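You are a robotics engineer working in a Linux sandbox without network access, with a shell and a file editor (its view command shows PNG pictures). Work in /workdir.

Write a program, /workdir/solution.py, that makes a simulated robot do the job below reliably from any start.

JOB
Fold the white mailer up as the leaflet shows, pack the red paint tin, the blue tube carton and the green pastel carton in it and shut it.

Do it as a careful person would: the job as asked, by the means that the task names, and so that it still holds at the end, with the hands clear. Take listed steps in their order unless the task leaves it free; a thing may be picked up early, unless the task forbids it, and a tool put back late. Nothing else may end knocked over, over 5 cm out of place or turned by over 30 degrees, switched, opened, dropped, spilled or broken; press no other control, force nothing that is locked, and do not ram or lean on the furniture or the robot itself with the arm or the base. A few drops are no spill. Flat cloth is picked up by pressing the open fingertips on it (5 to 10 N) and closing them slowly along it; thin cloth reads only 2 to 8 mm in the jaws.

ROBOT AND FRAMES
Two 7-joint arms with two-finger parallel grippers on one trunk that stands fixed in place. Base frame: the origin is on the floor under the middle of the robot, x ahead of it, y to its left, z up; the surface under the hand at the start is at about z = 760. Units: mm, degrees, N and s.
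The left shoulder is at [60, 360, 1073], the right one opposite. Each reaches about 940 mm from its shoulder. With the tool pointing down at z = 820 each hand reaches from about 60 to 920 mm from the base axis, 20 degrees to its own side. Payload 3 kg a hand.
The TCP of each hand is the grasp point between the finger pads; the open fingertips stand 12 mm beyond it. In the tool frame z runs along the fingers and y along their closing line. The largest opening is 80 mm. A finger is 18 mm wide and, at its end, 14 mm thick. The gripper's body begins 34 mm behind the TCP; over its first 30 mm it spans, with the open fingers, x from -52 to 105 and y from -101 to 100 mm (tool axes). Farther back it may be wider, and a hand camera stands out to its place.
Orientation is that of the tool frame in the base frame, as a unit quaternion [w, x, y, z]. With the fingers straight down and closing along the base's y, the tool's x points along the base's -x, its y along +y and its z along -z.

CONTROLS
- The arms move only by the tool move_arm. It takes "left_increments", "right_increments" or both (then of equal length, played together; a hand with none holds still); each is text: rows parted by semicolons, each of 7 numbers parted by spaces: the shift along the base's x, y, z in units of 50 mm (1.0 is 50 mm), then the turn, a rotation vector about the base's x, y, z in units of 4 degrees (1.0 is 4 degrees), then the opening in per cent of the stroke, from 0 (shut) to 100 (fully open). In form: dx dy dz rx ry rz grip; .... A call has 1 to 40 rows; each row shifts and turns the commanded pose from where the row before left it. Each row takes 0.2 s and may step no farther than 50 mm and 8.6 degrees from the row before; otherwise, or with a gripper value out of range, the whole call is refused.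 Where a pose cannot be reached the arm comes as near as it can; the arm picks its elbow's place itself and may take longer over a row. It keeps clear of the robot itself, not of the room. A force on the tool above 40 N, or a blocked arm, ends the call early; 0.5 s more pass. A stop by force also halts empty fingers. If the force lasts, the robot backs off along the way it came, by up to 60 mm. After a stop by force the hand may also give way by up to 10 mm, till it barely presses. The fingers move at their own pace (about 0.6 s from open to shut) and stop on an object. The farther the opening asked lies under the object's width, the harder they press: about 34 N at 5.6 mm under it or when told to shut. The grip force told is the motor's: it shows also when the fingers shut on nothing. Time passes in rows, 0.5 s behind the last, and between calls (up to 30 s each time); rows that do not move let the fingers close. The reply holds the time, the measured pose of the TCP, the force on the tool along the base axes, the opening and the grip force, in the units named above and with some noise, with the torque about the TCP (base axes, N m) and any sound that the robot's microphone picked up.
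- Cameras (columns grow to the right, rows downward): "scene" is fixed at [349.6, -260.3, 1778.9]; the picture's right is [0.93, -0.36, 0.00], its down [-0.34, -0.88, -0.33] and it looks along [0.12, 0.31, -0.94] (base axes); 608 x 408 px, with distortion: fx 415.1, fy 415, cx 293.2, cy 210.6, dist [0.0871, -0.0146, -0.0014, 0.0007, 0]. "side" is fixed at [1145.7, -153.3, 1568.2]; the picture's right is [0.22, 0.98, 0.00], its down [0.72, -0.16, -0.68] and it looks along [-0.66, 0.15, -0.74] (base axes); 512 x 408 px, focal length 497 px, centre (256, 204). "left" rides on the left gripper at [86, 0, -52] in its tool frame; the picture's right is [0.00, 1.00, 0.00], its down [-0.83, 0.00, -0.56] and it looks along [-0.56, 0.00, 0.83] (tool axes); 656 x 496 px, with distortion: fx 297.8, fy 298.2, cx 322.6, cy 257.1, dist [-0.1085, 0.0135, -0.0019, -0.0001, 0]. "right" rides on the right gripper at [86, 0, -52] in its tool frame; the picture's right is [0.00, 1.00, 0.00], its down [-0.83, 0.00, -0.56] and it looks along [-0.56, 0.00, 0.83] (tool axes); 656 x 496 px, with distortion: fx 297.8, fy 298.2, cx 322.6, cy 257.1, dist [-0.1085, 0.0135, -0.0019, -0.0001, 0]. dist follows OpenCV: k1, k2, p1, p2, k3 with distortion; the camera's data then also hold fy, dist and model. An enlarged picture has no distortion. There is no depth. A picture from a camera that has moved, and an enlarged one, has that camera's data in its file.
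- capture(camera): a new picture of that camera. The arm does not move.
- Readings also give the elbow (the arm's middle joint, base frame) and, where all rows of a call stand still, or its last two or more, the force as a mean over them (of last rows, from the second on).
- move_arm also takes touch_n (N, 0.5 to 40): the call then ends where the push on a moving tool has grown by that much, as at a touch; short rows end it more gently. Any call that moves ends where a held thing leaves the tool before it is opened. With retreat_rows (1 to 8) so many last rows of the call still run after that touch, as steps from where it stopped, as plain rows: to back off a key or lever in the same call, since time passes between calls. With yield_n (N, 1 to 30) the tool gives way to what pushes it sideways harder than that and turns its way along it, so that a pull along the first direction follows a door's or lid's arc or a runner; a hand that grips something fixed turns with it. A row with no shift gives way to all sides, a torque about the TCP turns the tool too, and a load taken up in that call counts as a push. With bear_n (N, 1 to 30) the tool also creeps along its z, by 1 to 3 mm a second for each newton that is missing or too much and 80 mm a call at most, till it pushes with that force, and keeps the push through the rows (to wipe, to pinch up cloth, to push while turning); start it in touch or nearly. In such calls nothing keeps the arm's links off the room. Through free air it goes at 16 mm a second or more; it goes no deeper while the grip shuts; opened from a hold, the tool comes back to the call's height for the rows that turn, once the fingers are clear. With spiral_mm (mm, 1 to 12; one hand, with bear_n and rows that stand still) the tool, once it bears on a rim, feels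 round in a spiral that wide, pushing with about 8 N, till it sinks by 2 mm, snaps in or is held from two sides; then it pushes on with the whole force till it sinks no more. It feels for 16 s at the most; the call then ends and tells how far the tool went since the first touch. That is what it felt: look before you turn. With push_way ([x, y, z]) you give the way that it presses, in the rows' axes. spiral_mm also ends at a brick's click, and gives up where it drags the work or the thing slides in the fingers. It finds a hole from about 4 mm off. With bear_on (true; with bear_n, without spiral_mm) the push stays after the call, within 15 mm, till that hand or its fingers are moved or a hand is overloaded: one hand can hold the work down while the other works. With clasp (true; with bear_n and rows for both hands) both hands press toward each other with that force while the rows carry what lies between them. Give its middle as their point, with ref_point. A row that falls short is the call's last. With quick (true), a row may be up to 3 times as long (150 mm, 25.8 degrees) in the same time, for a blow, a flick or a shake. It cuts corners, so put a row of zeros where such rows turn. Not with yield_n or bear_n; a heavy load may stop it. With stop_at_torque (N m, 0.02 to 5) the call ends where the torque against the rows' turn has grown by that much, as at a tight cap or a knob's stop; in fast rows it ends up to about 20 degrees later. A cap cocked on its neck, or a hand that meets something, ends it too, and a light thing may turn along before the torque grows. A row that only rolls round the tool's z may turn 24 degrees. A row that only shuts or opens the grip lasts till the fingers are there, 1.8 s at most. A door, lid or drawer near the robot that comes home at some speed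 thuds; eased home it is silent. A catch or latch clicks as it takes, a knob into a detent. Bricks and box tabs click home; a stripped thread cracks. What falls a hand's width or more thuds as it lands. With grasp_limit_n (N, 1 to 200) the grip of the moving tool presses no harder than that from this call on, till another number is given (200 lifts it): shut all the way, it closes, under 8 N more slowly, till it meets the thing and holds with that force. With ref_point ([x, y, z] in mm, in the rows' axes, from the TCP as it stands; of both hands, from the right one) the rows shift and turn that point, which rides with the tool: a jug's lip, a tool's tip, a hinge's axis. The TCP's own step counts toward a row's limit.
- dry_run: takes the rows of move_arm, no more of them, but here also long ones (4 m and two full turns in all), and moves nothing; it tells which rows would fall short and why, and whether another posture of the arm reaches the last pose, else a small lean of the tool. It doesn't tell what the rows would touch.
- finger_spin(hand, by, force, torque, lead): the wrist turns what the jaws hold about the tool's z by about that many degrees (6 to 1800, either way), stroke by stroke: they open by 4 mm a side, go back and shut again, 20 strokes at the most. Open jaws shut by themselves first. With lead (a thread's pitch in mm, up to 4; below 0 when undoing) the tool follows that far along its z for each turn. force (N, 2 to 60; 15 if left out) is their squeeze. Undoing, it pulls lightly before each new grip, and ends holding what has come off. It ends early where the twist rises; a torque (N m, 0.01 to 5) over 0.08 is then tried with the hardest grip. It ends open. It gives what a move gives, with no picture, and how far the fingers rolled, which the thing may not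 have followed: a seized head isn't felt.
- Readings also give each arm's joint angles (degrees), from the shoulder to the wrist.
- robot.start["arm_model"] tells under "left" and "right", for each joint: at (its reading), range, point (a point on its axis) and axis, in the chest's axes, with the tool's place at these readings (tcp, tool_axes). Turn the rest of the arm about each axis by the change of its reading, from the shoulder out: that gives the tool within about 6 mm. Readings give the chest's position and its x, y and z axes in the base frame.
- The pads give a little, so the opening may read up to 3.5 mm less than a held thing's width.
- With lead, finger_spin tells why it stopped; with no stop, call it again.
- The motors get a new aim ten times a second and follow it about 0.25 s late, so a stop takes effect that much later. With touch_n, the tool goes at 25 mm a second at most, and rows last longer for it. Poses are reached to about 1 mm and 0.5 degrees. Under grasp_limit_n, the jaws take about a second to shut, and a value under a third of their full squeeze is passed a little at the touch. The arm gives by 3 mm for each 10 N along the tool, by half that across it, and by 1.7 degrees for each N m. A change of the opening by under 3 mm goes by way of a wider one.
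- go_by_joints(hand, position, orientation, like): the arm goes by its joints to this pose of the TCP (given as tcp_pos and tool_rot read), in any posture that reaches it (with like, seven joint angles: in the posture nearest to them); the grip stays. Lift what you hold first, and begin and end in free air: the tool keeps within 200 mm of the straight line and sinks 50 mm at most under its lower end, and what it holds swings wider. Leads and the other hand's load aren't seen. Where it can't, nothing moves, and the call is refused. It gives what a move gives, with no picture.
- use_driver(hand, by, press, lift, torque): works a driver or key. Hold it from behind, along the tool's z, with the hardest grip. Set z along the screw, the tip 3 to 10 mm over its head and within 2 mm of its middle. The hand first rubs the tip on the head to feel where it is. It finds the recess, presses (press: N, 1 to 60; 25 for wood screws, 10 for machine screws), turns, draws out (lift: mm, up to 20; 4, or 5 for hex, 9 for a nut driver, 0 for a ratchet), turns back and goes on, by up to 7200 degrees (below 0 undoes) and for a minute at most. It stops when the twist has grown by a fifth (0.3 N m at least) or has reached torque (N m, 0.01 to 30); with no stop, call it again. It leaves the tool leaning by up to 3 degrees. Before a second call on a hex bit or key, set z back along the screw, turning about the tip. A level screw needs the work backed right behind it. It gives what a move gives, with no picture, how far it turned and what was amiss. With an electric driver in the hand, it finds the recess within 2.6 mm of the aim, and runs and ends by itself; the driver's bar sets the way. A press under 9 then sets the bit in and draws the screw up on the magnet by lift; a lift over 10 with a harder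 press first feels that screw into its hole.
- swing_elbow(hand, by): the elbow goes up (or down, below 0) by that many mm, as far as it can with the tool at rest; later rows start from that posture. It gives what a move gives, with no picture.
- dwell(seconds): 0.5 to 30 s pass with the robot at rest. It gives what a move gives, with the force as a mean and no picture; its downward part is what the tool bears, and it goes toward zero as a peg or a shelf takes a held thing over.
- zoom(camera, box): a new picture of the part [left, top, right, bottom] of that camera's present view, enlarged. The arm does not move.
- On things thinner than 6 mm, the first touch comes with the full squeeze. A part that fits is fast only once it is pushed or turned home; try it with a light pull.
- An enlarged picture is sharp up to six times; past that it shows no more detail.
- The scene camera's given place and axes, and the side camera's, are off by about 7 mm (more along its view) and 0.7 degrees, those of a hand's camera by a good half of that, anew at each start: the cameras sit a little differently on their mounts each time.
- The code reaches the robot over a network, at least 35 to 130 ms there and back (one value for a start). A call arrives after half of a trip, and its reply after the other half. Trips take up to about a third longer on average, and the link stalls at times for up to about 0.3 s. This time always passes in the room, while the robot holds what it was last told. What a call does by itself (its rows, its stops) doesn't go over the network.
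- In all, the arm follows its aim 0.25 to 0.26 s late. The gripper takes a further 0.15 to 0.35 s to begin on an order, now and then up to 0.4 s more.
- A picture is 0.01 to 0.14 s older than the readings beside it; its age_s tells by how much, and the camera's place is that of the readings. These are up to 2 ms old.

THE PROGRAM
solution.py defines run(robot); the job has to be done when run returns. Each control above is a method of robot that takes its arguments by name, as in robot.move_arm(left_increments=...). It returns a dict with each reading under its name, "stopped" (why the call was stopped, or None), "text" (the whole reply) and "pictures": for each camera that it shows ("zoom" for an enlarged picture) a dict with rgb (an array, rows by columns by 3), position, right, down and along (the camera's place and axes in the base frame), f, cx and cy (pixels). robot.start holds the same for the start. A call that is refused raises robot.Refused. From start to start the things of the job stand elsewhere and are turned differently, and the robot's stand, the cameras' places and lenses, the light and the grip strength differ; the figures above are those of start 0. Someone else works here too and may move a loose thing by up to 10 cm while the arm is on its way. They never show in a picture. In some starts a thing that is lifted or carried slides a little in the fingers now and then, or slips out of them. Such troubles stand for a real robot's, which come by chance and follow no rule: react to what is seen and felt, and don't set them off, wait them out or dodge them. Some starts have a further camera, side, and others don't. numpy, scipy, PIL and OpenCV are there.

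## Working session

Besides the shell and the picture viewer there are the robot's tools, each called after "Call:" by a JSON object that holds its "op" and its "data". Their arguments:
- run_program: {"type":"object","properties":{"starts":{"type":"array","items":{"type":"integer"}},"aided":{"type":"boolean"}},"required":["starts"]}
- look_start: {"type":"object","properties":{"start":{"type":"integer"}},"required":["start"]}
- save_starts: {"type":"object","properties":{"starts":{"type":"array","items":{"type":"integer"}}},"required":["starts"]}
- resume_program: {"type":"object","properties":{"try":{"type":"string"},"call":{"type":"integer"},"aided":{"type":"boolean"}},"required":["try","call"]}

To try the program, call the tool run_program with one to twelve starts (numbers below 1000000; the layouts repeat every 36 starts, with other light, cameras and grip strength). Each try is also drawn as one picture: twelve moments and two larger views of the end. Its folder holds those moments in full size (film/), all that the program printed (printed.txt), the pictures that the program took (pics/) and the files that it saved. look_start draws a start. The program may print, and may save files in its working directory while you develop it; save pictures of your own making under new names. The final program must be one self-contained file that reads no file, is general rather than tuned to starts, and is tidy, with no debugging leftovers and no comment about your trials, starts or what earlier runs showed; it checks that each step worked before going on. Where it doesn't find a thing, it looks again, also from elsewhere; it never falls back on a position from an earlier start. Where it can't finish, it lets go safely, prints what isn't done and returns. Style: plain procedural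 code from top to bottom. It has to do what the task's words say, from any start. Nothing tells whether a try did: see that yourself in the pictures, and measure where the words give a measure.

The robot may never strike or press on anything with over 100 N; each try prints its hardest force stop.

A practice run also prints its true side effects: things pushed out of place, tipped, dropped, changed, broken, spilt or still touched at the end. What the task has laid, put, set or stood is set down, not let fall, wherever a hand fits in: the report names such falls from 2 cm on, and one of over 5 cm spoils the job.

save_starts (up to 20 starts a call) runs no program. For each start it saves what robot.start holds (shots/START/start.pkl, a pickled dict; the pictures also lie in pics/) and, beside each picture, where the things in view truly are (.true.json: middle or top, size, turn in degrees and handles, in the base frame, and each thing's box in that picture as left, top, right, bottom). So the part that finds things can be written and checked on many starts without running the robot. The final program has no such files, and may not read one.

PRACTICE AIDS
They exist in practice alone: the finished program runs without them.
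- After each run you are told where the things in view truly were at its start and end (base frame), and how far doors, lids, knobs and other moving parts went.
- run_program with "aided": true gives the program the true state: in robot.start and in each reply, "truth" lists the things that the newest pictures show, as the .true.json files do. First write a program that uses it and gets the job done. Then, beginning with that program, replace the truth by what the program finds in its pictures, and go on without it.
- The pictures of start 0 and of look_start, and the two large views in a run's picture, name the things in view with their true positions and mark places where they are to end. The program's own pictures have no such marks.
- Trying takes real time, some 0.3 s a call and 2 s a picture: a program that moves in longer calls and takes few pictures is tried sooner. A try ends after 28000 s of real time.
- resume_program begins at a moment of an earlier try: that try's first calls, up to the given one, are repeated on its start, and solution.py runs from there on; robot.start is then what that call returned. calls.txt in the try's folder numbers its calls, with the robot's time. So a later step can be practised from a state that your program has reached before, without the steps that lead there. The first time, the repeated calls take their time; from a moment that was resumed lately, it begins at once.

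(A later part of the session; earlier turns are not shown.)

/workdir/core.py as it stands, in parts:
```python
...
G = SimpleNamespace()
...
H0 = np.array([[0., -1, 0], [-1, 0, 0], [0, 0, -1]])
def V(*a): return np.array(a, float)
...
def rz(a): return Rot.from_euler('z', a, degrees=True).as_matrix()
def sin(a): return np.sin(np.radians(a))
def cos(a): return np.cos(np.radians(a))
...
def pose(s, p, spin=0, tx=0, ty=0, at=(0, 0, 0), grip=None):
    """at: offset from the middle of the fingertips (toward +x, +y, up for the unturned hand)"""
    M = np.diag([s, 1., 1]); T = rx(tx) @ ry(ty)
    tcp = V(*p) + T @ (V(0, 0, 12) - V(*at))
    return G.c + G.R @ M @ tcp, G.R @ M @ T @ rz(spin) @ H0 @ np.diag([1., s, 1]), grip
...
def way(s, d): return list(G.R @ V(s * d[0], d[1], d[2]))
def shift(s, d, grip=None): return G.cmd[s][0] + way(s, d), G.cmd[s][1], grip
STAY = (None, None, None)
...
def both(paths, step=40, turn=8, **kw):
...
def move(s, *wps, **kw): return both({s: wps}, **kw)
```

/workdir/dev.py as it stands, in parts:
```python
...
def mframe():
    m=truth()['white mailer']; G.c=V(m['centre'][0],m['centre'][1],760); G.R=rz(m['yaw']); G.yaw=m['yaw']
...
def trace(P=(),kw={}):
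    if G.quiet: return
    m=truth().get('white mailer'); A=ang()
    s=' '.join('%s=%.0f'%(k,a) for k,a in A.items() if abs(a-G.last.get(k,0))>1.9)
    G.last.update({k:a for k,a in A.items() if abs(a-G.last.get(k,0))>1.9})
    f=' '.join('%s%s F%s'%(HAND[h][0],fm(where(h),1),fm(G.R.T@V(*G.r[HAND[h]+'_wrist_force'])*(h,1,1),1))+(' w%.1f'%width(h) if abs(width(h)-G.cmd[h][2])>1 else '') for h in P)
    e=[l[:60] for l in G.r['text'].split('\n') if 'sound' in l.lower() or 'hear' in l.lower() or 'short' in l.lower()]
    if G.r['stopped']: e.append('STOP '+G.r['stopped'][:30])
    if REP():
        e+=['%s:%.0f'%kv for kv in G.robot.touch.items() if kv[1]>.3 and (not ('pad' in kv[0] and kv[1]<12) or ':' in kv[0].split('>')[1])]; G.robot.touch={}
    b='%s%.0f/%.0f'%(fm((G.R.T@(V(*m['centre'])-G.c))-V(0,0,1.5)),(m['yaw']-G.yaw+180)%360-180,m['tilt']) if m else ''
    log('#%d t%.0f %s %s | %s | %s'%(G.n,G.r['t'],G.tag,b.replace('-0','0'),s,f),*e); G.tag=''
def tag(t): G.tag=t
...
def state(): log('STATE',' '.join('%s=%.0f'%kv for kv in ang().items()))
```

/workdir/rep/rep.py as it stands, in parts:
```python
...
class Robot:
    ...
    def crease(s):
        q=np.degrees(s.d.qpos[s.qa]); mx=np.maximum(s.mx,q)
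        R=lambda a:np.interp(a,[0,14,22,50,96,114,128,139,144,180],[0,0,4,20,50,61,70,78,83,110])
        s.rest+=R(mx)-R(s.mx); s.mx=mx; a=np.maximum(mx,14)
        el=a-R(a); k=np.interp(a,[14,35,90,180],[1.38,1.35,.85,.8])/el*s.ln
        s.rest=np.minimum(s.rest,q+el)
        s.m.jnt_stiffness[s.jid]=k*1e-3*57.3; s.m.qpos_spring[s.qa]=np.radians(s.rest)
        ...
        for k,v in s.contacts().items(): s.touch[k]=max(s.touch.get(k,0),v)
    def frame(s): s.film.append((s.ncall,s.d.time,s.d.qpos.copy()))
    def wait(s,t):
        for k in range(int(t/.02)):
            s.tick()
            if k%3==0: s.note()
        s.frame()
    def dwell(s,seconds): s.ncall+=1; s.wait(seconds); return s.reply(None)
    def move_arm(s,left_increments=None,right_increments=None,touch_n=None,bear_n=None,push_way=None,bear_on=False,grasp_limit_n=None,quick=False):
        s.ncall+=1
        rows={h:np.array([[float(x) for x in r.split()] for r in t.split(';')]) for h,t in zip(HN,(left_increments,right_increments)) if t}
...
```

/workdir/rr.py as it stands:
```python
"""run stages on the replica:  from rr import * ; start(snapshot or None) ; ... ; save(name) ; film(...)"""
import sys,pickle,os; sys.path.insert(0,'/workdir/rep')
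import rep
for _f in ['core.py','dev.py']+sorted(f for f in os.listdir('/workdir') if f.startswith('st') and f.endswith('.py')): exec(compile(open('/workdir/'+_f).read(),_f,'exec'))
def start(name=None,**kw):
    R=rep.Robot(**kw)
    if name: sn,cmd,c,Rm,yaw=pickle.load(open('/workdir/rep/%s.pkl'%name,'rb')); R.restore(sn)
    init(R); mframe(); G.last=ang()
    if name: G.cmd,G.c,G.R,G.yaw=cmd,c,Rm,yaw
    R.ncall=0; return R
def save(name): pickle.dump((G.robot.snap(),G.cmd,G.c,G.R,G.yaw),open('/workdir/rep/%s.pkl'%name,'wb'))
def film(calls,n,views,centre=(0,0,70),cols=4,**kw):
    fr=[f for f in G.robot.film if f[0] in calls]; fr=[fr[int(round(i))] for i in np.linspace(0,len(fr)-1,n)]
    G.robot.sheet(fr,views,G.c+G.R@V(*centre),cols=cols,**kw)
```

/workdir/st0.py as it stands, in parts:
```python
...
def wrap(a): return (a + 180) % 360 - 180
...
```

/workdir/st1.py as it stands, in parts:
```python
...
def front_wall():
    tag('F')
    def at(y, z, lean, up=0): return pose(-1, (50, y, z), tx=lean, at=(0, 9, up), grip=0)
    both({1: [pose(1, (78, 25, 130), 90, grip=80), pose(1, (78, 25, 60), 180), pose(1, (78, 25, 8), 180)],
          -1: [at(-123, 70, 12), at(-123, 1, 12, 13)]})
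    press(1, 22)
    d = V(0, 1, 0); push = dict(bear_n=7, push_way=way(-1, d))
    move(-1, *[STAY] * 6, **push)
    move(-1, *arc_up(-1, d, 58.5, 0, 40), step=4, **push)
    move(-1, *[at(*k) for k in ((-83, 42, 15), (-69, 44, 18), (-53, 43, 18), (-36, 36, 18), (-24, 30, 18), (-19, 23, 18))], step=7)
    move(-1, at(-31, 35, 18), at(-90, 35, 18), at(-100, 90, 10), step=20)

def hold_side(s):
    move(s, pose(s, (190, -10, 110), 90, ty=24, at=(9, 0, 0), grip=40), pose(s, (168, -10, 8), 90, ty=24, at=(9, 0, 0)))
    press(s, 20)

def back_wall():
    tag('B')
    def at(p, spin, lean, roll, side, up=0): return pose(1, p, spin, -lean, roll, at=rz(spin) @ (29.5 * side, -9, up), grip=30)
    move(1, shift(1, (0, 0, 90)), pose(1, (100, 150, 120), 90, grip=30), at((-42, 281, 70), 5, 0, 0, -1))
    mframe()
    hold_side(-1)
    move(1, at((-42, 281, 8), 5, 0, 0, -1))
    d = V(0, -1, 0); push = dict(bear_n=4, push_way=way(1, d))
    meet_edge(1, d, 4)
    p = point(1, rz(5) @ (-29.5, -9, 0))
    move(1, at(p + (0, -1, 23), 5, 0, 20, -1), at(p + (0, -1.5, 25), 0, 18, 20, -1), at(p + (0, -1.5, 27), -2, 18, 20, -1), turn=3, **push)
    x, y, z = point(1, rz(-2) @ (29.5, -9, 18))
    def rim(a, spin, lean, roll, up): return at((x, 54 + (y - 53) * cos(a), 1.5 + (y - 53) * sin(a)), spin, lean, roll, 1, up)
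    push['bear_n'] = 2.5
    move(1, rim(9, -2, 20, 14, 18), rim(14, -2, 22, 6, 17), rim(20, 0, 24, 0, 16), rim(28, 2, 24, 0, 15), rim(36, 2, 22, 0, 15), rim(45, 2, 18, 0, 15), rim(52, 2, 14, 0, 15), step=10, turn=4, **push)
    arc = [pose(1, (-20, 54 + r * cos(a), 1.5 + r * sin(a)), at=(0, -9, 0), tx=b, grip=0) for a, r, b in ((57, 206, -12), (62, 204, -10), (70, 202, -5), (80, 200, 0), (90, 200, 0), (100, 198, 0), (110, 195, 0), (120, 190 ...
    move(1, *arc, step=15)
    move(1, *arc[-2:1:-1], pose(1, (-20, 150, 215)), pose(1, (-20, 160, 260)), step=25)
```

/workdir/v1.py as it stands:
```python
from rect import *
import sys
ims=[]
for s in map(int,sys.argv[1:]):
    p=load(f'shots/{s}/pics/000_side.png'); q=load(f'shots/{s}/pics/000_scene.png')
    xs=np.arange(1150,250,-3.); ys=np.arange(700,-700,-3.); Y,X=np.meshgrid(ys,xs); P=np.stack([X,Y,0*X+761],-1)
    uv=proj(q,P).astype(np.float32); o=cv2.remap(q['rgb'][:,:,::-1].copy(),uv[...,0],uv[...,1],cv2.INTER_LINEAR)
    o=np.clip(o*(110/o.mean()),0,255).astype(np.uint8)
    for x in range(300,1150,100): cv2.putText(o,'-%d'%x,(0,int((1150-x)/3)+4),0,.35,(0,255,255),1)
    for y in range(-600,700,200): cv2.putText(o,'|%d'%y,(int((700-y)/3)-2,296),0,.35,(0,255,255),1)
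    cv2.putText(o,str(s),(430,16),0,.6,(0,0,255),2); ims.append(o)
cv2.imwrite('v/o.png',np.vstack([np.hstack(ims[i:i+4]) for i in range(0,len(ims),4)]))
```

Call:
{"op": "resume_program", "data": {"try": "021_start1", "call": 16, "aided": true}}

```text
start 1: the program ran to its end; ended at 95 s after 13 calls; force stops 0; side effects: gift mailer is still touched; gift mailer right side is still touched; picture: runs/022_start1/film.png
truly, at the start (base frame, mm): white mailer middle [452.0, 85.0, 762.0], turned -53.0 degrees; red paint tin middle [479.0, 394.0, 769.0], turned 157.0 degrees; white mailer inside top [455.0, 87.0, 764.0], turned -53.0 degrees; blue tube carton middle [404.0, -209.0, 768.0], turned -29.0 degrees; green pastel carton middle [550.0, -384.0, 768.0], turned 176.0 degrees; watercolour set lid middle [734.0, -325.0, 779.0], turned to -0.0 degrees (shut 0.0, open 184.0); pocket watercolour set middle [735.0, -325.0, 768.0], turned -86.0 degrees; white mailer lid middle [584.0, 185.0, 763.0], turned to -0.0 degrees (shut 90.0, open 0.0); white mailer left lid wing middle [525.0, 264.0, 763.0], turned to -0.0 degrees (shut 90.0, open 0.0); white mailer tuck flap middle [647.0, 232.0, 764.0], turned to -0.0 degrees (shut 90.0, open 0.0); white mailer back wall middle [519.0, 135.0, 763.0], turned to 0.0 degrees (shut 90.0, open 0.0); white mailer right inner wall middle [562.0, -61.0, 763.0], turned to 0.0 degrees (shut 90.0, open 0.0); white mailer left back ear middle [452.0, 221.0, 762.0], turned to 0.0 degrees (shut 90.0, open 0.0); white mailer right lid wing middle [644.0, 106.0, 764.0], turned to 0.0 degrees (shut 90.0, open 0.0); white mailer right wall top middle [543.0, -36.0, 763.0], turned to 0.0 degrees (shut 90.0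, open 0.0); empty half pan middle [695.0, -435.0, 767.0], turned -108.0 degrees
truly, at the end (base frame, mm): white mailer middle [415.0, 83.0, 761.0], turned -89.0 degrees; red paint tin middle [479.0, 394.0, 769.0], turned 157.0 degrees; white mailer inside top [419.0, 84.0, 763.0], turned -89.0 degrees; blue tube carton middle [404.0, -209.0, 768.0], turned -29.0 degrees; green pastel carton middle [550.0, -384.0, 768.0], turned 176.0 degrees; white mailer right outer wall middle [418.0, -35.0, 761.0], turned to -0.0 degrees (shut 90.0, open 0.0); white mailer front wall middle [360.0, 82.0, 791.0], turned to 86.7 degrees (shut 90.0, open 0.0); white mailer right back ear middle [500.0, -23.0, 762.0], turned to 0.0 degrees (shut 90.0, open 0.0); white mailer right wall top middle [419.0, -67.0, 761.0], turned to 0.4 degrees (shut 90.0, open 0.0); white mailer left front ear middle [353.0, 190.0, 789.0], turned to -11.1 degrees (shut 90.0, open 0.0); white mailer right front ear middle [358.0, -26.0, 789.0], turned to -11.1 degrees (shut 90.0, open 0.0); white mailer back wall middle [499.0, 85.0, 762.0], turned to 0.4 degrees (shut 90.0, open 0.0); white mailer right inner wall middle [419.0, -100.0, 762.0], turned to 0.1 degrees (shut 90.0, open 0.0); white mailer left outer wall middle [413.0, 201.0, 762.0], turned to 0.1 degrees (shut 90.0, open 0.0); white mailer right lid wing middle [583.0, -11.0, 763.0], turned to 0.1 degrees (shut 90.0, open 0.0); white mailer left wall top middle [412.0, 234.0, 762.0], turned to -0.1 degrees (shut 90.0, open 0.0)
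truly, parts that move: watercolour set lid turns from 0 (shut) to 184 (open) degrees: -0 at the start, -0 to -0 on the way, -0 at the end; white mailer lid turns from 90 (shut) to 0 (open) degrees: -0 at the start, -0 to 1.4 on the way, 1.4 at the end; white mailer left lid wing turns from 90 (shut) to 0 (open) degrees: -0 at the start, -0.9 to -0 on the way, -0 at the end; white mailer tuck flap turns from 90 (shut) to 0 (open) degrees: -0 at the start, -0 to 0.6 on the way, 0.6 at the end; white mailer back wall turns from 90 (shut) to 0 (open) degrees: 0 at the start, -1.7 to 0.4 on the way, 0.4 at the end; white mailer right inner wall turns from 90 (shut) to 0 (open) degrees: 0 at the start, 0 to 1.6 on the way, 0.1 at the end; white mailer left back ear turns from 90 (shut) to 0 (open) degrees: 0 at the start, 0 to 0.7 on the way, 0.7 at the end; white mailer right lid wing turns from 90 (shut) to 0 (open) degrees: 0 at the start, 0 to 0.1 on the way, 0.1 at the end
```

```bash
cd /workdir; ./lg 1 190
```

```text
== /workdir/runs/022_start1
#0 t47 dwell3 (0 0 0)0/0 | lfe=-10 rfe=-10 | l(51.2 -35.0 23.9) F(-1.3 -4.7 7.6)
#1 t49  (0 0 0)0/0 | fw=79 lfe=-1 rfe=-1 | l(50.1 -99.5 32.6) F(0.4 -0.3 -0.6)
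#1 t53 dwell3 (0 0 0)0/0 |  | l(50.0 -99.4 32.6) F(-0.3 -0.4 -0.3)
#2 t55  (0 1 0)0/0 | fw=143 lfe=-15 rfe=-15 | l(49.5 -31.9 22.6) F(2.4 -11.1 12.8)
#3 t57  (0 1 0)0/0 | fw=81 lfe=-5 rfe=-5 | l(49.6 -100.9 30.8) F(-0.9 -0.3 -0.5)
#4 t60  (0 1 0)-1/0 | fw=143 lfe=-16 rfe=-16 | l(50.2 -32.0 22.5) F(2.2 -10.0 10.3)
#5 t62  (0 1 0)-1/0 | fw=82 lfe=-5 rfe=-5 | l(50.7 -99.6 30.9) F(0.2 -0.7 -0.9)
#6 t65  (0 1 0)-1/0 | fw=143 lfe=-17 rfe=-17 | l(49.1 -32.0 22.1) F(4.1 -10.1 12.0)
#6 t77 dwell12 (0 1 0)-1/0 | fw=145 lfe=-25 rfe=-25 | l(48.9 -30.7 21.0) F(3.5 -6.7 8.7)
#7 t79  (0 1 0)-1/0 | fw=87 lfe=-11 rfe=-11 | l(52.6 -99.1 31.2) F(-0.1 -0.7 -0.4)
#8 t82  (0 1 0)-1/0 | fw=145 lfe=-22 rfe=-22 | l(47.3 -31.4 20.8) F(2.4 -4.6 15.2)
#9 t84  (0 1 0)-1/0 | fw=87 lfe=-11 rfe=-11 | l(48.4 -102.1 31.5) F(-0.4 0.1 0.2)
#9 t95 dwell10 (0 1 0)-1/0 |  | l(48.4 -102.3 31.7) F(-1.3 0.4 -0.8)
STATE bw=0 fw=87 lfe=-11 low=0 lwt=-0 rbe=0 rfe=-11 riw=0 rlw=0 row=-0 rwt=0
```

```bash
cd /workdir
python3 - <<'E'
s=open('rep/rep.py').read()
s=s.replace("    def frame(s): s.film.append((s.ncall,s.d.time,s.d.qpos.copy()))","""    def frame(s):
        s.film.append((s.ncall,s.d.time,s.d.qpos.copy())); C=[]
        for h,H in s.H.items():
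            p=s.d.xpos[H['b']]*1e3; z=s.d.xmat[H['b']].reshape(3,3)[:,2]; S=np.array([60,360 if h=='left' else -360,1073.])
            a=p-207*z; u=S-a; u-=z*(u@z); W=a+88*u/np.linalg.norm(u); d=np.linalg.norm(W-S)
            if d>700 or d<240: k=h[0]+':reach>x'; s.touch[k]=max(s.touch.get(k,0),d)
            C.append([p-t*z for t in(130,170,210,260)]+[W,(W+a)/2])
        d=np.linalg.norm(np.array(C[0])[:,None]-np.array(C[1])[None],axis=2).min()
        if d<175: s.touch['w:near>x']=max(s.touch.get('w:near>x',0),175-d)""")
# time dependent set
s=s.replace("""        s.rest+=R(mx)-R(s.mx); s.mx=mx; a=np.maximum(mx,14)
        el=a-R(a); k=np.interp(a,[14,35,90,180],[1.38,1.35,.85,.8])/el*s.ln
        s.rest=np.minimum(s.rest,q+el)""","""        s.mx=mx; a=np.maximum(mx,14); el=a-R(a); k=np.interp(a,[14,35,90,180],[1.38,1.35,.85,.8])/el*s.ln
        s.rest+=np.maximum(R(q)-s.rest,0)*.012; s.rest=np.maximum(s.rest,R(q)*.84)
        s.rest=np.minimum(s.rest,q+el)""")
s=s.replace("[0,0,4,20,50,61,70,78,83,110]","[0,0,4.5,21,53,65,74,81,85,110]").replace("rev=-20","rev=-120")
open('rep/rep.py','w').write(s)
s=open('st1.py').read()
s=s.replace("""(-36, 36, 18), (-24, 30, 18), (-19, 23, 18))], step=7)
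    move(-1, at(-31, 35, 18), at(-90, 35, 18), at(-100, 90, 10), step=20)""","""(-39, 36, 18), (-27, 30, 18), (-22, 26, 18))], *[STAY] * 18, step=9)
    both({-1: [at(-33, 38, 18), at(-55, 47, 18), at(-80, 40, 18), at(-95, 45, 18), at(-95, 90, 10)]}, step=20)

def carry(s, centre, yaw):
    \"\"\"Pinch the front wall and slide the mailer to this place.\"\"\"
    tag('carry')
    def at(z, grip): return pose(s, (40, -59, z), 90, tx=6, grip=grip)
    move(s, at(100, 40), at(36, 40), at(36, 0), STAY)
    c, R = G.c, G.R; turn = wrap(yaw - G.yaw); n = 2 + int((np.linalg.norm(centre - c) + 4 * abs(turn)) / 18); path = []
    for k in np.linspace(0, 1, n + 1):
        G.c, G.R = c + (centre - c) * k, rz(turn * k) @ R
        path.append(at(37, 0))
    G.yaw = yaw
    move(s, *path, at(36, 0), at(36, 30), STAY, at(100, 30))""")
s=s.replace("pose(s, (190, -10, 110), 90, ty=24, at=(9, 0, 0), grip=40), pose(s, (168, -10, 8), 90, ty=24, at=(9, 0, 0))","pose(s, (190, -8, 110), 90, ty=15, at=(9, 0, 0), grip=46), pose(s, (177, -8, 8), 90, ty=15, at=(9, 0, 0))")
s=s.replace("""    move(1, shift(1, (0, 0, 90)), pose(1, (100, 150, 120), 90, grip=30), at((-42, 281, 70), 5, 0, 0, -1))
    mframe()
    hold_side(-1)
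    move(1, at((-42, 281, 8), 5, 0, 0, -1))""","""    mframe()
    hold_side(-1)
    move(1, at((-42, 281, 90), 5, 0, 0, -1), at((-42, 281, 8), 5, 0, 0, -1))""")
s=s.replace("move(1, *arc, step=15)","move(1, *arc, *[STAY] * 18, step=18)").replace("(140, 180, 0), (146, 180, 0)","(140, 180, 0), (145, 180, 0)")
s=s.replace("pose(1, (-20, 150, 215)), pose(1, (-20, 160, 260)), step=25)","pose(1, (-20, 150, 215)), pose(1, (60, 150, 260)), step=30)")
s=s[:s.index("def back_ear")]+'''def walls():
    front_wall()
    move(1, shift(1, (0, 0, 90)), pose(1, (230, 60, 130), 90, grip=30), pose(1, (230, 100, 130), 0))
    mframe(); carry(-1, V(G.edge + 87, -30, 760), -100 - (G.edge - 315) * .25)
    back_wall()
    move(-1, shift(-1, (10, 0, 100)))
    mframe(); carry(-1, V(max(500, G.edge + 85), 0, 760), -90)
'''
open('st1.py','w').write(s)
E
cat > t1.py <<'E'
from rr import *
for e in (315,480):
    start(c=(e+87,0),edge=e,mat=1,mu_f=.6,mu_t=.35,items=((e+150,400,0),(e+70,-390,0),(e+190,-390,0))); G.edge=e; walls(); state()
save('B')
E
python3 t1.py | cut -c1-170 | sed 's/ F([^)]*)//g' | grep -v '|  | [lr]([^)]*)$'
```

```text
Traceback (most recent call last):
  File "<stdin>", line 44, in <module>
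ValueError: substring not found
Traceback (most recent call last):
  File "/workdir/t1.py", line 3, in <module>
    start(c=(e+87,0),edge=e,mat=1,mu_f=.6,mu_t=.35,items=((e+150,400,0),(e+70,-390,0),(e+190,-390,0))); G.edge=e; walls(); state()
                                                                                                                  ^^^^^
NameError: name 'walls' is not defined
```

```bash
cd /workdir; cat > st1.py <<'E'
def press(s, f=20, n=7):
    move(s, *[STAY] * n, bear_n=f, push_way=[0, 0, -1], bear_on=True)

def meet_edge(s, d, f):
    move(s, shift(s, (0, 0, -16)), step=4, touch_n=2)
    move(s, shift(s, (0, 0, .4)))
    move(s, *[STAY] * 7, bear_n=f, push_way=way(s, d))

def arc_up(s, d, length, a0, a1, give=0):
    a = np.linspace(a0, a1, 2 + int((a1 - a0) / 4))[1:]
    r = length - give * np.minimum(1, (a - a0) / 18)
    return [shift(s, V(*d) * u + V(0, 0, z)) for u, z in zip(length * cos(a0) - r * cos(a), r * sin(a) - length * sin(a0))]

def point(s, at):
    """where the commanded hand has the point at (as in pose, for spin 0)"""
    p, R, _ = G.cmd[s]
    return G.R.T @ (p + R @ np.diag([1., s, 1]) @ H0.T @ (V(*at) - (0, 0, 12)) - G.c) * (s, 1, 1)

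def front_wall():
    tag('F')
    def at(y, z, lean, up=0): return pose(-1, (50, y, z), tx=lean, at=(0, 9, up), grip=0)
    both({1: [pose(1, (78, 25, 130), 90, grip=80), pose(1, (78, 25, 60), 180), pose(1, (78, 25, 8), 180)],
          -1: [at(-122, 70, 12), at(-122, 1, 12, 13)]})
    press(1, 22)
    d = V(0, 1, 0); push = dict(bear_n=7, push_way=way(-1, d))
    move(-1, *[STAY] * 7, **push)
    move(-1, *arc_up(-1, d, 58.5, 0, 40), step=4, **push)
    move(-1, *[at(*k) for k in ((-83, 42, 15), (-69, 44, 18), (-53, 43, 18), (-39, 36, 18), (-27, 30, 18), (-21, 25, 18))], *[STAY] * 18, step=9)
    move(-1, at(-33, 38, 18), at(-55, 47, 18), at(-80, 40, 18), at(-95, 45, 18), at(-95, 90, 10), step=20)

def carry(s, centre, yaw):
    """Pinch the front wall and slide the mailer to this place."""
    tag('carry')
    def at(z, grip): return pose(s, (40, -59, z), 90, tx=6, grip=grip)
    move(s, at(100, 40), at(36, 40), at(36, 0), STAY)
    c, R = G.c, G.R; turn = wrap(yaw - G.yaw); n = 2 + int((np.linalg.norm(centre - c) + 4 * abs(turn)) / 18); path = []
    for k in np.linspace(0, 1, n + 1):
        G.c, G.R = c + (centre - c) * k, rz(turn * k) @ R
        path.append(at(37, 0))
    G.yaw = yaw
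    move(s, *path, at(36, 0), at(36, 30), STAY, at(100, 30))

def hold_side(s):
    move(s, pose(s, (190, -8, 110), 90, ty=15, at=(9, 0, 0), grip=46), pose(s, (177, -8, 8), 90, ty=15, at=(9, 0, 0)))
    press(s, 20)

def back_wall():
    tag('B')
    def at(p, spin, lean, roll, side, up=0): return pose(1, p, spin, -lean, roll, at=rz(spin) @ (29.5 * side, -9, up), grip=30)
    mframe()
    hold_side(-1)
    move(1, at((-42, 280, 90), 5, 0, 0, -1), at((-42, 280, 8), 5, 0, 0, -1))
    d = V(0, -1, 0); push = dict(bear_n=4, push_way=way(1, d))
    meet_edge(1, d, 4)
    p = point(1, rz(5) @ (-29.5, -9, 0))
    move(1, at(p + (0, -1, 23), 5, 0, 20, -1), at(p + (0, -1.5, 25), 0, 18, 20, -1), at(p + (0, -1.5, 27), -2, 18, 20, -1), turn=3, **push)
    x, y, z = point(1, rz(-2) @ (29.5, -9, 18))
    def rim(a, spin, lean, roll, up): return at((x, 54 + (y - 53) * cos(a), 1.5 + (y - 53) * sin(a)), spin, lean, roll, 1, up)
    push['bear_n'] = 2.5
    move(1, rim(9, -2, 20, 14, 18), rim(14, -2, 22, 6, 17), rim(20, 0, 24, 0, 16), rim(28, 2, 24, 0, 15), rim(36, 2, 22, 0, 15), rim(45, 2, 18, 0, 15), rim(52, 2, 14, 0, 15), step=10, turn=4, **push)
    arc = [pose(1, (-20, 54 + r * cos(a), 1.5 + r * sin(a)), at=(0, -9, 0), tx=b, grip=0) for a, r, b in ((57, 206, -12), (62, 204, -10), (70, 202, -5), (80, 200, 0), (90, 200, 0), (100, 198, 0), (110, 195, 0), (120, 190, 0), (130, 185, 0), (140, 180, 0), (145, 180, 0))]
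    move(1, *arc, *[STAY] * 18, step=18)
    move(1, *arc[-2:1:-1], pose(1, (-20, 150, 215)), pose(1, (60, 150, 260)), step=30)

def walls():
    front_wall()
    move(1, shift(1, (0, 0, 90)), pose(1, (230, 60, 130), 90, grip=30), pose(1, (230, 100, 130), 0))
    mframe(); carry(-1, V(G.edge + 87, -30, 760), -100 - (G.edge - 315) * .25)
    back_wall()
    move(-1, shift(-1, (10, 0, 100)))
    mframe(); carry(-1, V(max(500, G.edge + 85), 0, 760), -90)
E
python3 t1.py | cut -c1-170 | sed 's/ F([^)]*)//g' | grep -v '|  | [lr]([^)]*)$'
```

```text
#1 t6 F (0 0 0)0/0 |  | r(78.0 25.0 8.3) l(50.0 -128.1 -13.6)
#3 t9  (0 1 0)0/0 |  | l(50.4 -117.7 -13.4) r:padN>floor:18 r:padP>row:14
#4 t12  (0 1 0)0/0 | fw=40 | l(50.3 -104.9 24.2)
#5 t19  (0 1 0)-1/0 | fw=144 lfe=-3 rfe=-3 | l(50.0 -30.2 22.9) r:padN>floor:31 w:near>x:12
#6 t21  (0 2 0)-1/0 | fw=83 lfe=-0 rfe=-0 | l(50.0 -103.7 88.3) w:near>x:9
#8 t31 carry (0 -1 0)0/0 |  | l(40.0 -58.9 38.6) w2.9 l:padfP>fw:35 l:padfN>fw:33
#9 t34  (-1 -1 0)1/0 |  | l(40.0 -58.9 99.7) l:padfP>fw:35 l:padfN>fw:35
#13 t41  (-1 0 0)0/0 |  | r(-13.4 291.5 2.0) STOP touch
#16 t47  (-1 -2 0)-1/0 | bw=4 lid=5 tf=2 | r(-12.6 272.4 17.5) r:finN>tf:5
#17 t52  (0 -2 1)-1/0 | bw=44 lid=12 tf=5 | r(-9.4 185.6 151.0) r:finN>tf:4 r:finP>tf:3
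#18 t61  (0 -2 0)-1/0 | bw=141 lbe=-2 lid=7 rbe=-2 tf=1 | r(-20.0 -84.7 105.1) r:finP>tf:1
#19 t65  (0 -2 0)-1/0 | bw=79 lbe=-0 lid=-0 rbe=-0 | r(59.8 149.7 259.9)
#21 t69 carry (0 -1 0)0/0 |  | l(40.0 -59.0 38.3) w2.9 l:padfP>fw:35 l:padfN>fw:33
#22 t73  (1 -3 0)0/0 |  | l(40.0 -59.0 99.4) l:padfP>fw:35 l:padfN>fw:37
STATE bw=79 fw=83 lbe=-0 lfe=-0 liw=0 llw=-0 low=0 lwt=-0 lid=-0 rbe=-0 rfe=-0 riw=0 rlw=-0 row=0 rwt=-0 tf=-0
#1 t6 F (0 0 0)0/0 |  | r(78.0 25.0 8.3) l(50.0 -128.1 -13.6)
#3 t9  (0 1 0)0/0 |  | l(50.4 -117.7 -13.4) r:padN>floor:15 r:padP>row:14
#4 t12  (0 1 0)0/0 | fw=40 | l(50.3 -104.9 24.2) r:padN>floor:13
#5 t19  (0 1 0)-1/0 | fw=144 lfe=-3 rfe=-3 | l(50.0 -30.2 22.9) r:padN>floor:31 w:near>x:12
#6 t21  (0 1 0)-1/0 | fw=83 lfe=-0 rfe=-0 | l(50.0 -103.7 88.3) w:near>x:9
#8 t31 carry (0 -1 0)0/0 |  | l(40.0 -58.9 38.6) w2.9 l:padfP>fw:35 l:padfN>fw:33
#9 t36  (0 -1 0)1/0 |  | l(40.1 -58.9 99.7) l:padfP>fw:35 l:padfN>fw:35
#13 t43  (-1 0 0)0/0 |  | r(-13.4 291.5 2.0) STOP touch
#16 t49  (-1 -2 0)0/0 | bw=4 lid=5 | r(-12.6 272.8 17.5) r:finN>tf:5
#17 t54  (0 -2 0)-1/0 | bw=44 lid=12 tf=5 | r(-9.4 186.1 151.3) r:finN>tf:4 r:finP>tf:3
#18 t62  (0 -2 0)-1/0 | bw=141 lbe=-2 lid=7 rbe=-2 tf=1 | r(-20.0 -84.7 105.1) r:finP>tf:1 w:near>x:14
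#19 t67  (0 -2 0)-1/0 | bw=79 lbe=-0 lid=-0 rbe=-0 | r(59.8 149.7 259.9) w:near>x:13
#21 t70 carry (0 -1 0)0/0 |  | l(40.0 -59.0 38.3) w2.9 l:padfP>fw:35 l:padfN>fw:33
#22 t75  (0 -1 0)-1/0 |  | l(40.0 -59.0 99.4) l:padfP>fw:36 l:padfN>fw:34
STATE bw=79 fw=83 lbe=-0 lfe=-0 liw=0 llw=-0 low=0 lwt=-0 lid=-0 rbe=-0 rfe=-0 riw=0 rlw=-0 row=0 rwt=-0 tf=-0
```

```bash
cd /workdir; cat > st2.py <<'E'
def hold_front(s, f=12):
    tag('hold')
    def at(z, grip, x=56): return pose(s, (x, -59, z), 90, tx=5, ty=20, grip=grip)
    move(s, at(130, 30, 120), at(85, 30, 74), at(38, 30), at(38, 0), STAY)
    if f: press(s, f, 4)

def let_go(s):
    move(s, (None, None, 30), STAY, shift(s, (18, 0, 50)), pose(s, (230, -40, 130), 90, grip=30))

def back_ear(s):
    tag('be')
    def at(a, r, spin, lean, out, grip, off=1.5):
        p = V(85, 57, 34) + r * V(cos(a), -sin(a), 0) + off * V(sin(a), cos(a), 0)
        return pose(s, p, spin, tx=lean * cos(spin), ty=lean * sin(spin) + out, at=rz(spin) @ V(grip / 2, 9, 0), grip=grip)
    first = at(0, 34, 90, 25, 0, 80, 16)
    over = lambda d: (first[0] + way(s, d), first[1], 80)
    move(s, over((70, 0, 70)), over((30, 0, 5)), first)
    arc = [at(*k) for k in ((0, 34, 90, 25, 0, 80), (20, 34, 75, 25, 0, 80), (40, 33, 55, 25, 0, 66), (60, 32, 35, 22, 0, 52), (80, 31, 12, 16, 6, 40), (100, 30, 0, 14, 10, 36),
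                            (120, 30, 0, 15, 10, 36), (140, 31, 0, 18, 10, 36), (162, 32, 0, 22, 10, 36))]
    move(s, *arc, *[STAY] * 8, step=8, turn=7)
    move(s, *arc[-2:4:-1], at(75, 33, 0, 14, 10, 50), step=14)
    move(s, shift(s, (10, -12, 60)), step=25)

def front_ear(s):
    tag('fe')
    def at(a, r=38, off=1.5):
        p = V(85, -57, 24) + r * V(cos(a), sin(a), 0) + off * V(sin(a), -cos(a), 0)
        return pose(s, p, ty=12, at=(-14.5, 9 if a <= 90 else -9, 0), grip=0)
    first = at(0, 32, 16)
    move(s, (first[0] + V(0, 0, 70), *first[1:]), first)
    arc = [at(0, 32), at(20, 36), at(40), at(60, 42), at(85, 44), at(100, 28), at(120, 34), at(140), at(152)]
    move(s, *arc, *[STAY] * 8, step=8)
    move(s, *arc[-2:4:-1], shift(s, (0, 0, 0))[:0] + at(70, 30), step=14)
    move(s, shift(s, (22, -10, 80)), step=25)
E
cat > t1.py <<'E'
from rr import *
G.edge=415; KW=dict(edge=415,mat=1,mu_f=.6,mu_t=.35)
start(c=(502,0),items=((565,400,0),(485,-390,0),(605,-390,0)),**KW); G.quiet=True; walls(); move(1,pose(1,(230,120,260)),pose(1,(260,30,130),90)); save('B')
E
python3 t1.py; cat > t2.py <<'E'
from rr import *
KW=dict(edge=415,mat=1,mu_f=.6,mu_t=.35)
start('B',**KW); hold_front(-1); n=G.n; back_ear(1); front_ear(1); state(); save('E1')
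film([n+2],8,[(35,55)],(50,10,60),scale=1.2)
E
python3 t2.py | cut -c1-220
```

```text
#1 t80 hold (0 -1 0)0/0 |  | l(57.1 -59.0 41.4) F(3.6 0.8 12.2) w2.9 l:padfP>fw:35 l:padfN>fw:33
#2 t81  (0 -1 0)0/0 |  | l(57.1 -59.0 41.4) F(3.4 0.8 12.0) w2.9 l:padfP>fw:35 l:padfN>fw:33
#3 t83 be (0 -1 0)0/0 |  | r(127.3 32.8 30.4) F(0.0 0.0 -0.0) l:padfP>fw:35 l:padfN>fw:33
#4 t90  (0 0 0)1/0 | bw=70 rbe=147 | r(37.5 35.4 34.1) F(2.0 -2.9 1.0) l:padfP>fw:36 l:padfN>fw:33 r:cam>fw:3
#5 t91  (0 -1 0)0/0 | bw=79 rbe=83 | r(70.1 15.5 36.1) F(0.0 0.0 -0.0) l:padfP>fw:36 l:padfN>fw:33 r:cam>fw:2
#6 t92  (0 -1 0)0/0 |  | r(80.2 3.6 95.9) F(0.0 0.0 -0.0) l:padfP>fw:35 l:padfN>fw:33
#7 t94 fe (0 -1 0)0/0 |  | r(131.0 -82.2 21.4) F(0.0 0.0 -0.0) l:padfP>fw:35 l:padfN>fw:33
#8 t99  (0 -1 0)0/0 | rfe=152 | r(66.4 -28.9 21.1) F(1.2 0.7 -0.0) l:padfP>fw:36 l:padfN>fw:33 r:finP>rfe:4
#9 t101  (0 -2 0)0/0 | rfe=86 | r(110.6 -38.5 21.0) F(0.0 0.0 0.0) l:padfP>fw:35 l:padfN>fw:34 r:finP>rfe:2
#10 t102  (0 -2 0)0/0 |  | r(132.6 -48.5 100.8) F(0.0 0.0 0.0) l:padfP>fw:35 l:padfN>fw:33
STATE bw=79 fw=85 lbe=-0 lfe=-0 liw=0 llw=-0 low=0 lwt=-0 lid=-0 rbe=83 rfe=86 riw=0 rlw=-0 row=0 rwt=-0 tf=-0
```

View /workdir/v/o.png

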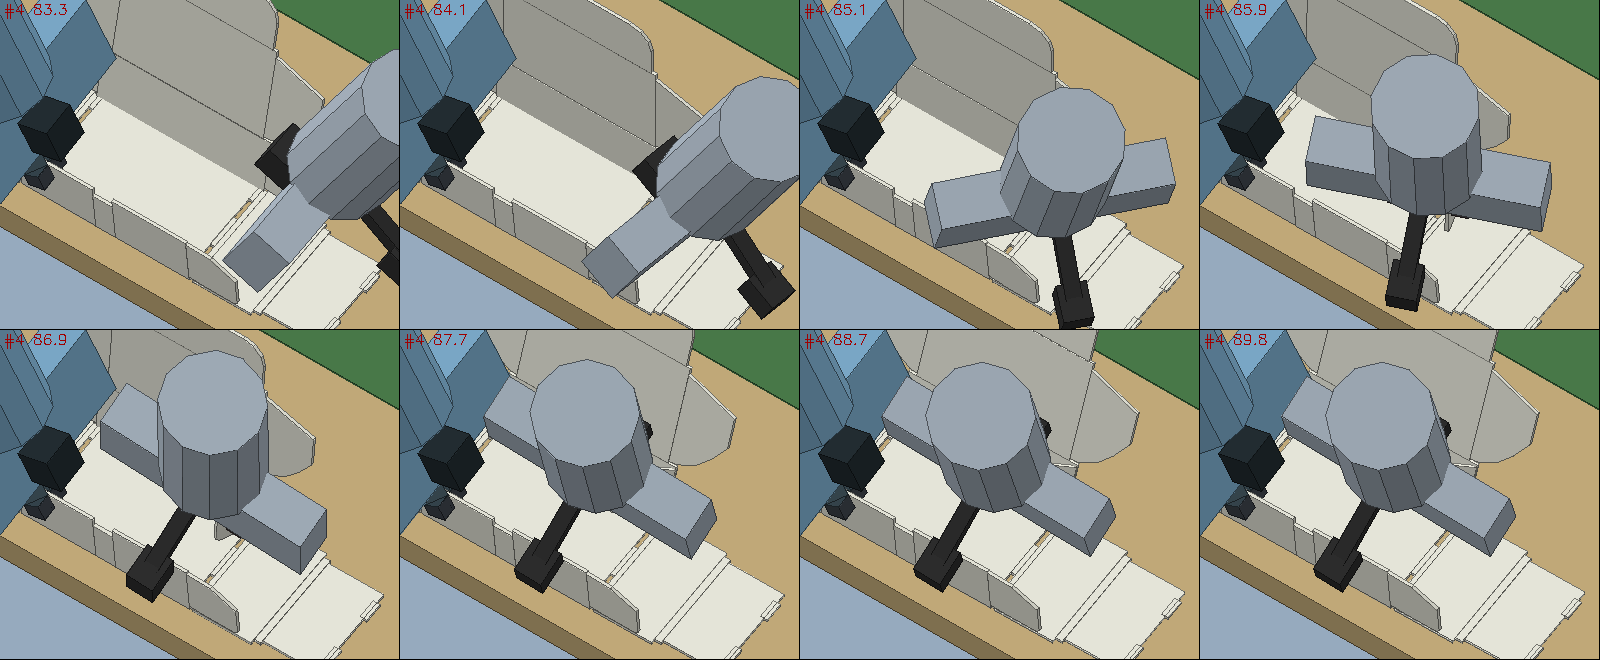

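```bash
cd /workdir; sed -i 's/(120, 30, 0, 15, 10, 36), (140, 31, 0, 18, 10, 36), (162, 32, 0, 22, 10, 36)/(120, 30, 0, 14, 10, 36), (140, 31, 0, 15, 10, 36), (162, 32, 0, 16, 10, 36)/' st2.py; cat >> st2.py <<'E'

def side_wall(s):
    tag('side')
    def at(p, spin, lean, roll, side, up=0): return pose(s, p, 90 + spin, roll, lean, at=rz(spin) @ (-9, 29.5 * side, up), grip=30)
    move(s, at((222, 25, 80), 5, 0, 0, 1), at((222, 25, 8), 5, 0, 0, 1))
    d = V(-1, 0, 0); push = dict(bear_n=4, push_way=way(s, d))
    meet_edge(s, d, 4)
    p = spot(s, 90, rz(5) @ (-9, 29.5, 0))
    move(s, at(p + (-1, 0, 20), 5, 0, 18, 1), at(p + (-2, 0, 23), 0, 16, 18, 1), at(p + (-2.5, 0, 25), -2, 16, 18, 1), turn=3, **push)
    x, y, z = spot(s, 90, rz(-2) @ (-9, -29.5, 17))
    def rim(a, lean, roll, up): return at((88 + (x - 86) * cos(a), y, 1.5 + (x - 86) * sin(a)), -2, lean, roll, -1, up)
    push['bear_n'] = 2.5
    move(s, rim(15, 20, 12, 17), rim(24, 24, 5, 16), rim(34, 24, 0, 15), rim(45, 20, 0, 15), rim(52, 16, 0, 16), step=8, turn=4, **push)
    def up(a, r, y): return pose(s, (88.2 + r * cos(a) + 1.5, y, 1.5 + r * sin(a)), 90, ty=14, at=(-9, 0, 0), grip=0)
    def over(b, spin, grip, y=-10, r=46):
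        p = V(88.2 - r * sin(b), y, 60.6 + r * cos(b)) + 1.5 * V(cos(b), 0, sin(b))
        return pose(s, p, spin, ty=10, at=(-(grip / 2 + 14.5) * cos(spin) - 9 * sin(spin), 0, 0), grip=grip)
    def die(grip, z, x=90.5): return pose(s, (x - grip / 2, -8, z), grip=grip)
    move(s, up(58, 112, -30), up(68, 108, -36), up(80, 106, -38), over(0, 90, 0, -38), over(25, 90, 0, -38), over(35, 45, 0, -25), over(40, 0, 0), step=10)
    move(s, over(45, 0, 48), over(65, 0, 48), die(48, 70), die(48, 50), die(48, 38), step=8)
    move(s, die(36, 27), STAY, die(24, 22), STAY, die(14, 22, 91.5), STAY, step=6)
    move(s, (None, None, 0), *[STAY] * 8)
    move(s, (None, None, 30), STAY, shift(s, (0, 0, 70)))
E
cat >> st1.py <<'E'

def spot(s, spin, at):
    """where the commanded hand has the point at (as in pose, for this spin)"""
    return point(s, rz(-spin) @ V(*at))
E
python3 - <<'E'
s=open('dev.py').read()
s=s.replace("(not ('pad' in kv[0] and kv[1]<12) or","(not ('pad' in kv[0] and (kv[1]<12 or '>fw' in kv[0])) or")
open('dev.py','w').write(s)
E
cat > t2.py <<'E'
from rr import *
KW=dict(edge=415,mat=1,mu_f=.6,mu_t=.35)
start('B',**KW); G.quiet=True; hold_front(-1); back_ear(1); front_ear(1); let_go(-1); mframe(); hold_front(1); back_ear(-1); front_ear(-1); state(); save('E')
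E
cat > t3.py <<'E'
from rr import *
KW=dict(edge=415,mat=1,mu_f=.6,mu_t=.35)
start('E',**KW); n=G.n; side_wall(-1); state(); save('S1')
film(range(n+7,n+11),12,[(0,8)],(-80,0,70),scale=1.3,hide=('front','right:'))
E
python3 t2.py; python3 t3.py | cut -c1-220
```

```text
STATE bw=79 fw=85 lbe=85 lfe=86 liw=0 llw=-0 low=0 lwt=-0 lid=-0 rbe=85 rfe=86 riw=0 rlw=-0 row=0 rwt=-0 tf=-0
#1 t134 side (-1 -2 0)0/0 |  | l(233.5 -3.6 8.4) F(0.0 0.0 0.0)
#2 t136  (-1 -2 0)0/0 |  | l(233.5 -3.6 0.0) F(0.0 -0.0 0.1) STOP touch
#3 t136  (-1 -2 0)0/0 |  | l(233.5 -3.6 0.4) F(0.0 -0.0 0.0)
#4 t138  (-1 -2 0)0/0 |  | l(222.8 -3.5 0.4) F(4.0 0.5 0.0)
#5 t141  (-1 -2 0)0/0 | liw=5 low=6 lwt=6 | l(216.4 -3.6 14.3) F(4.1 0.9 0.2)
#6 t145  (0 -2 0)0/0 | liw=9 low=43 lwt=9 | l(170.8 -7.9 81.2) F(2.0 0.1 0.5)
#7 t150  (0 -1 0)0/0 | lbe=93 lfe=98 liw=13 llw=43 low=91 lwt=26 | l(74.4 -10.3 94.9) F(2.7 -1.8 1.7) l:finN>liwt:2 l:body>llw:16
#8 t153  (0 -2 0)0/0 | lfe=90 liw=43 lwt=79 | l(66.4 -8.0 39.1) F(-0.0 0.0 3.3)
#9 t155  (0 -2 0)0/0 | bw=81 lbe=89 liw=93 llw=38 | l(83.9 -8.0 22.8) F(-2.9 -0.1 2.4) l:padfP>low:17 l:block>llw:1
#10 t158  (0 -2 0)0/0 | liw=102 | l(85.3 -7.9 22.7) F(5.8 0.8 2.3) w9.2 l:block>llw:1 l:padfP>low:37 l:padfN>liw:31
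#11 t159  (-1 -2 0)0/0 | lbe=85 lfe=86 liw=55 llw=43 low=49 lwt=41 | l(84.4 -8.0 91.6) F(0.0 0.0 0.0) l:block>llw:1 l:padfP>low:37 l:padfN>liw:31
STATE bw=79 fw=85 lbe=85 lfe=86 liw=55 llw=43 low=49 lwt=41 lid=-0 rbe=85 rfe=86 riw=0 rlw=-0 row=0 rwt=-0 tf=-0
```

View /workdir/v/o.png

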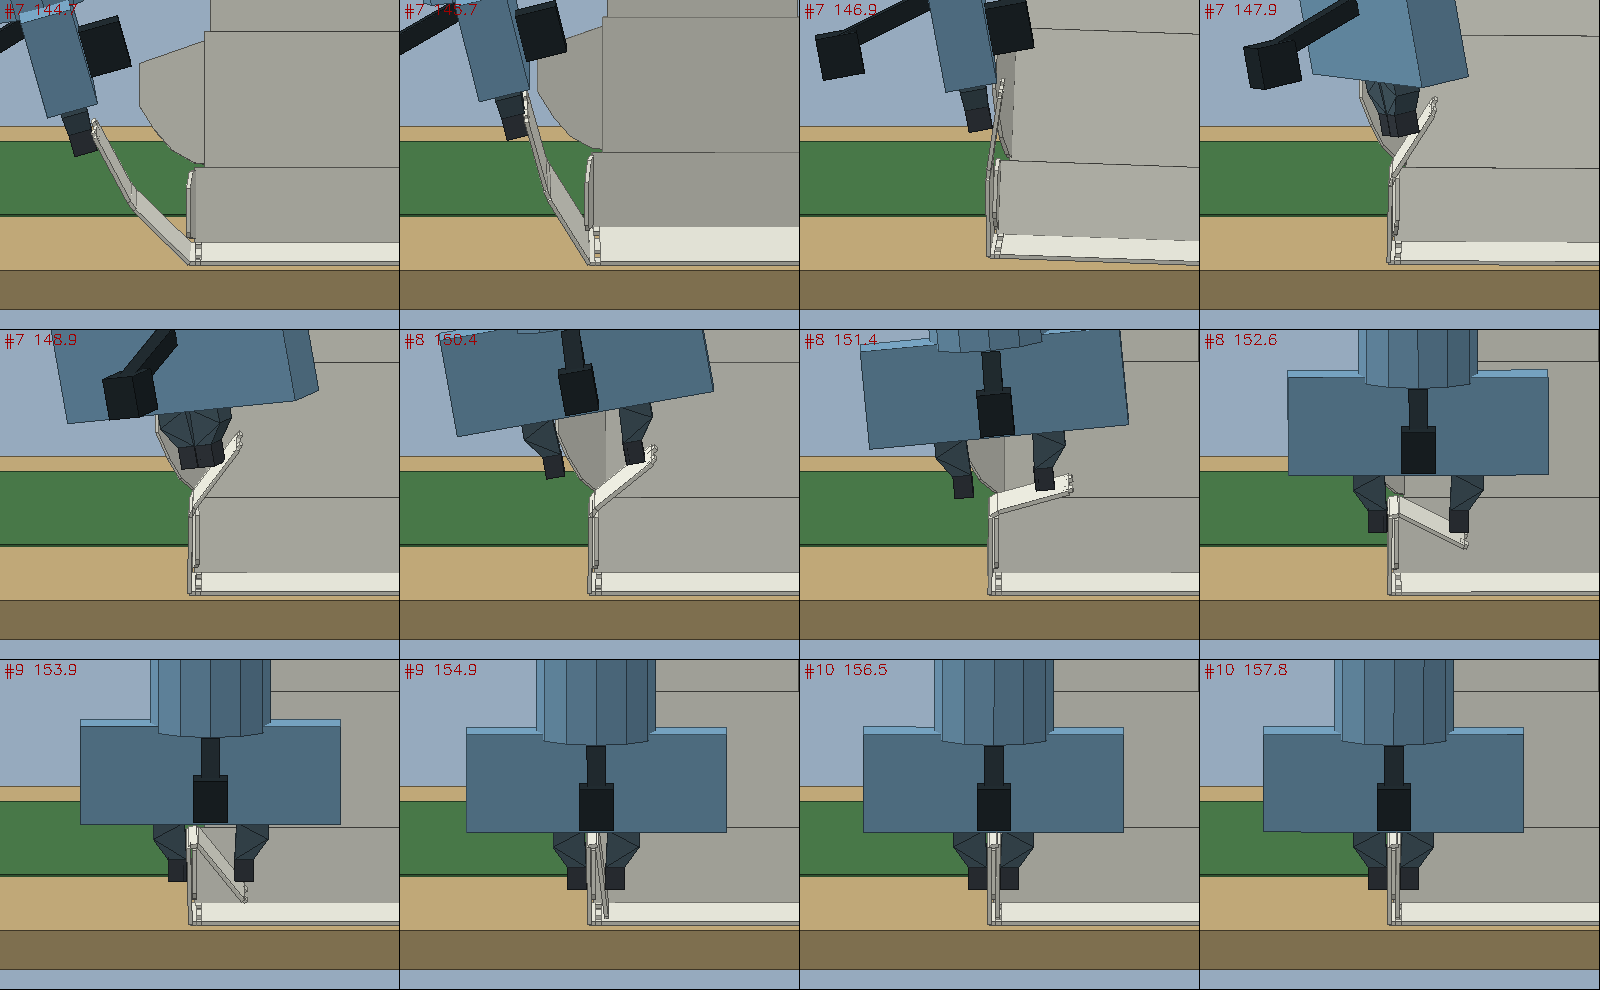

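```bash
cd /workdir; python3 - <<'E'
s=open('st2.py').read()
s=s.replace("""def up(a, r, y): return pose(s, (88.2 + r * cos(a) + 1.5, y, 1.5 + r * sin(a)), 90, ty=14, at=(-9, 0, 0), grip=0)""","""def up(a, r, roll): return pose(s, (88.2 + r * cos(a) + 1.5, y, 1.5 + r * sin(a)), 90, roll, 14, at=(-9, -14.5, 0), grip=0)""")
s=s.replace("def over(b, spin, grip, y=-10, r=46):","def over(b, spin, grip, y=-10, roll=0, r=46):").replace("return pose(s, p, spin, ty=10, at=","return pose(s, p, spin, roll, 10, at=")
s=s.replace("up(58, 112, -30), up(68, 108, -36), up(80, 106, -38), over(0, 90, 0, -38), over(25, 90, 0, -38), over(35, 45, 0, -25), over(40, 0, 0)","up(58, 112, 10), up(68, 110, 18), up(80, 108, 18), over(0, 90, 0, y + 14, 18), over(25, 90, 0, y + 14, 18), over(35, 45, 0, -14, 10), over(40, 0, 0)")
s=s.replace("(222, 25, 80)","(222, 22, 80)").replace("(222, 25, 8)","(222, 22, 8)")
s=s.replace("""    move(s, die(36, 27), STAY, die(24, 22), STAY, die(14, 22, 91.5), STAY, step=6)
    move(s, (None, None, 0), *[STAY] * 8)""","""    move(s, die(36, 27), STAY, die(24, 21), STAY, die(16, 19, 91.5), STAY, step=6)
    move(s, *[STAY] * 5, bear_n=10, push_way=[0, 0, -1])
    move(s, shift(s, (1.5, 0, 0), 0), *[STAY] * 8)""")
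open('st2.py','w').write(s)
E
sed -i '/^film/d' t3.py; python3 t3.py | cut -c1-220 | tail -7; python3 v1.py 8 20 33 16
```

```text
#7 t150  (0 -1 0)0/0 | lbe=93 lfe=98 liw=13 low=91 lwt=26 | l(74.4 -10.3 94.9) F(2.8 -1.8 1.6)
#8 t153  (0 -2 0)0/0 | lfe=90 liw=42 lwt=79 | l(66.3 -8.0 39.1) F(-0.0 0.0 3.3)
#9 t156  (0 -2 0)0/0 | bw=82 lbe=89 liw=89 low=89 lwt=83 | l(83.0 -8.0 19.9) F(-2.3 -0.0 2.9) l:padfP>low:17
#10 t157  (0 -2 0)0/0 | liw=85 lwt=87 | l(82.9 -8.0 16.5) F(-3.0 0.1 10.0) l:body>lwt:8
#11 t159  (0 -2 0)0/0 | liw=94 | l(85.0 -7.8 16.5) F(0.9 1.4 9.7) w9.2 l:padfP>low:37 l:body>lwt:17 l:padfN>liw:33
#12 t161  (-1 -2 0)0/0 | bw=79 lbe=85 lfe=86 liw=50 low=49 lwt=47 | l(84.9 -8.0 83.1) F(0.0 0.0 0.0) l:padfP>low:35 l:body>lwt:9 l:padfN>liw:33
STATE bw=79 fw=85 lbe=85 lfe=86 liw=50 llw=-0 low=49 lwt=47 lid=-0 rbe=85 rfe=86 riw=0 rlw=-0 row=0 rwt=-0 tf=-0
```

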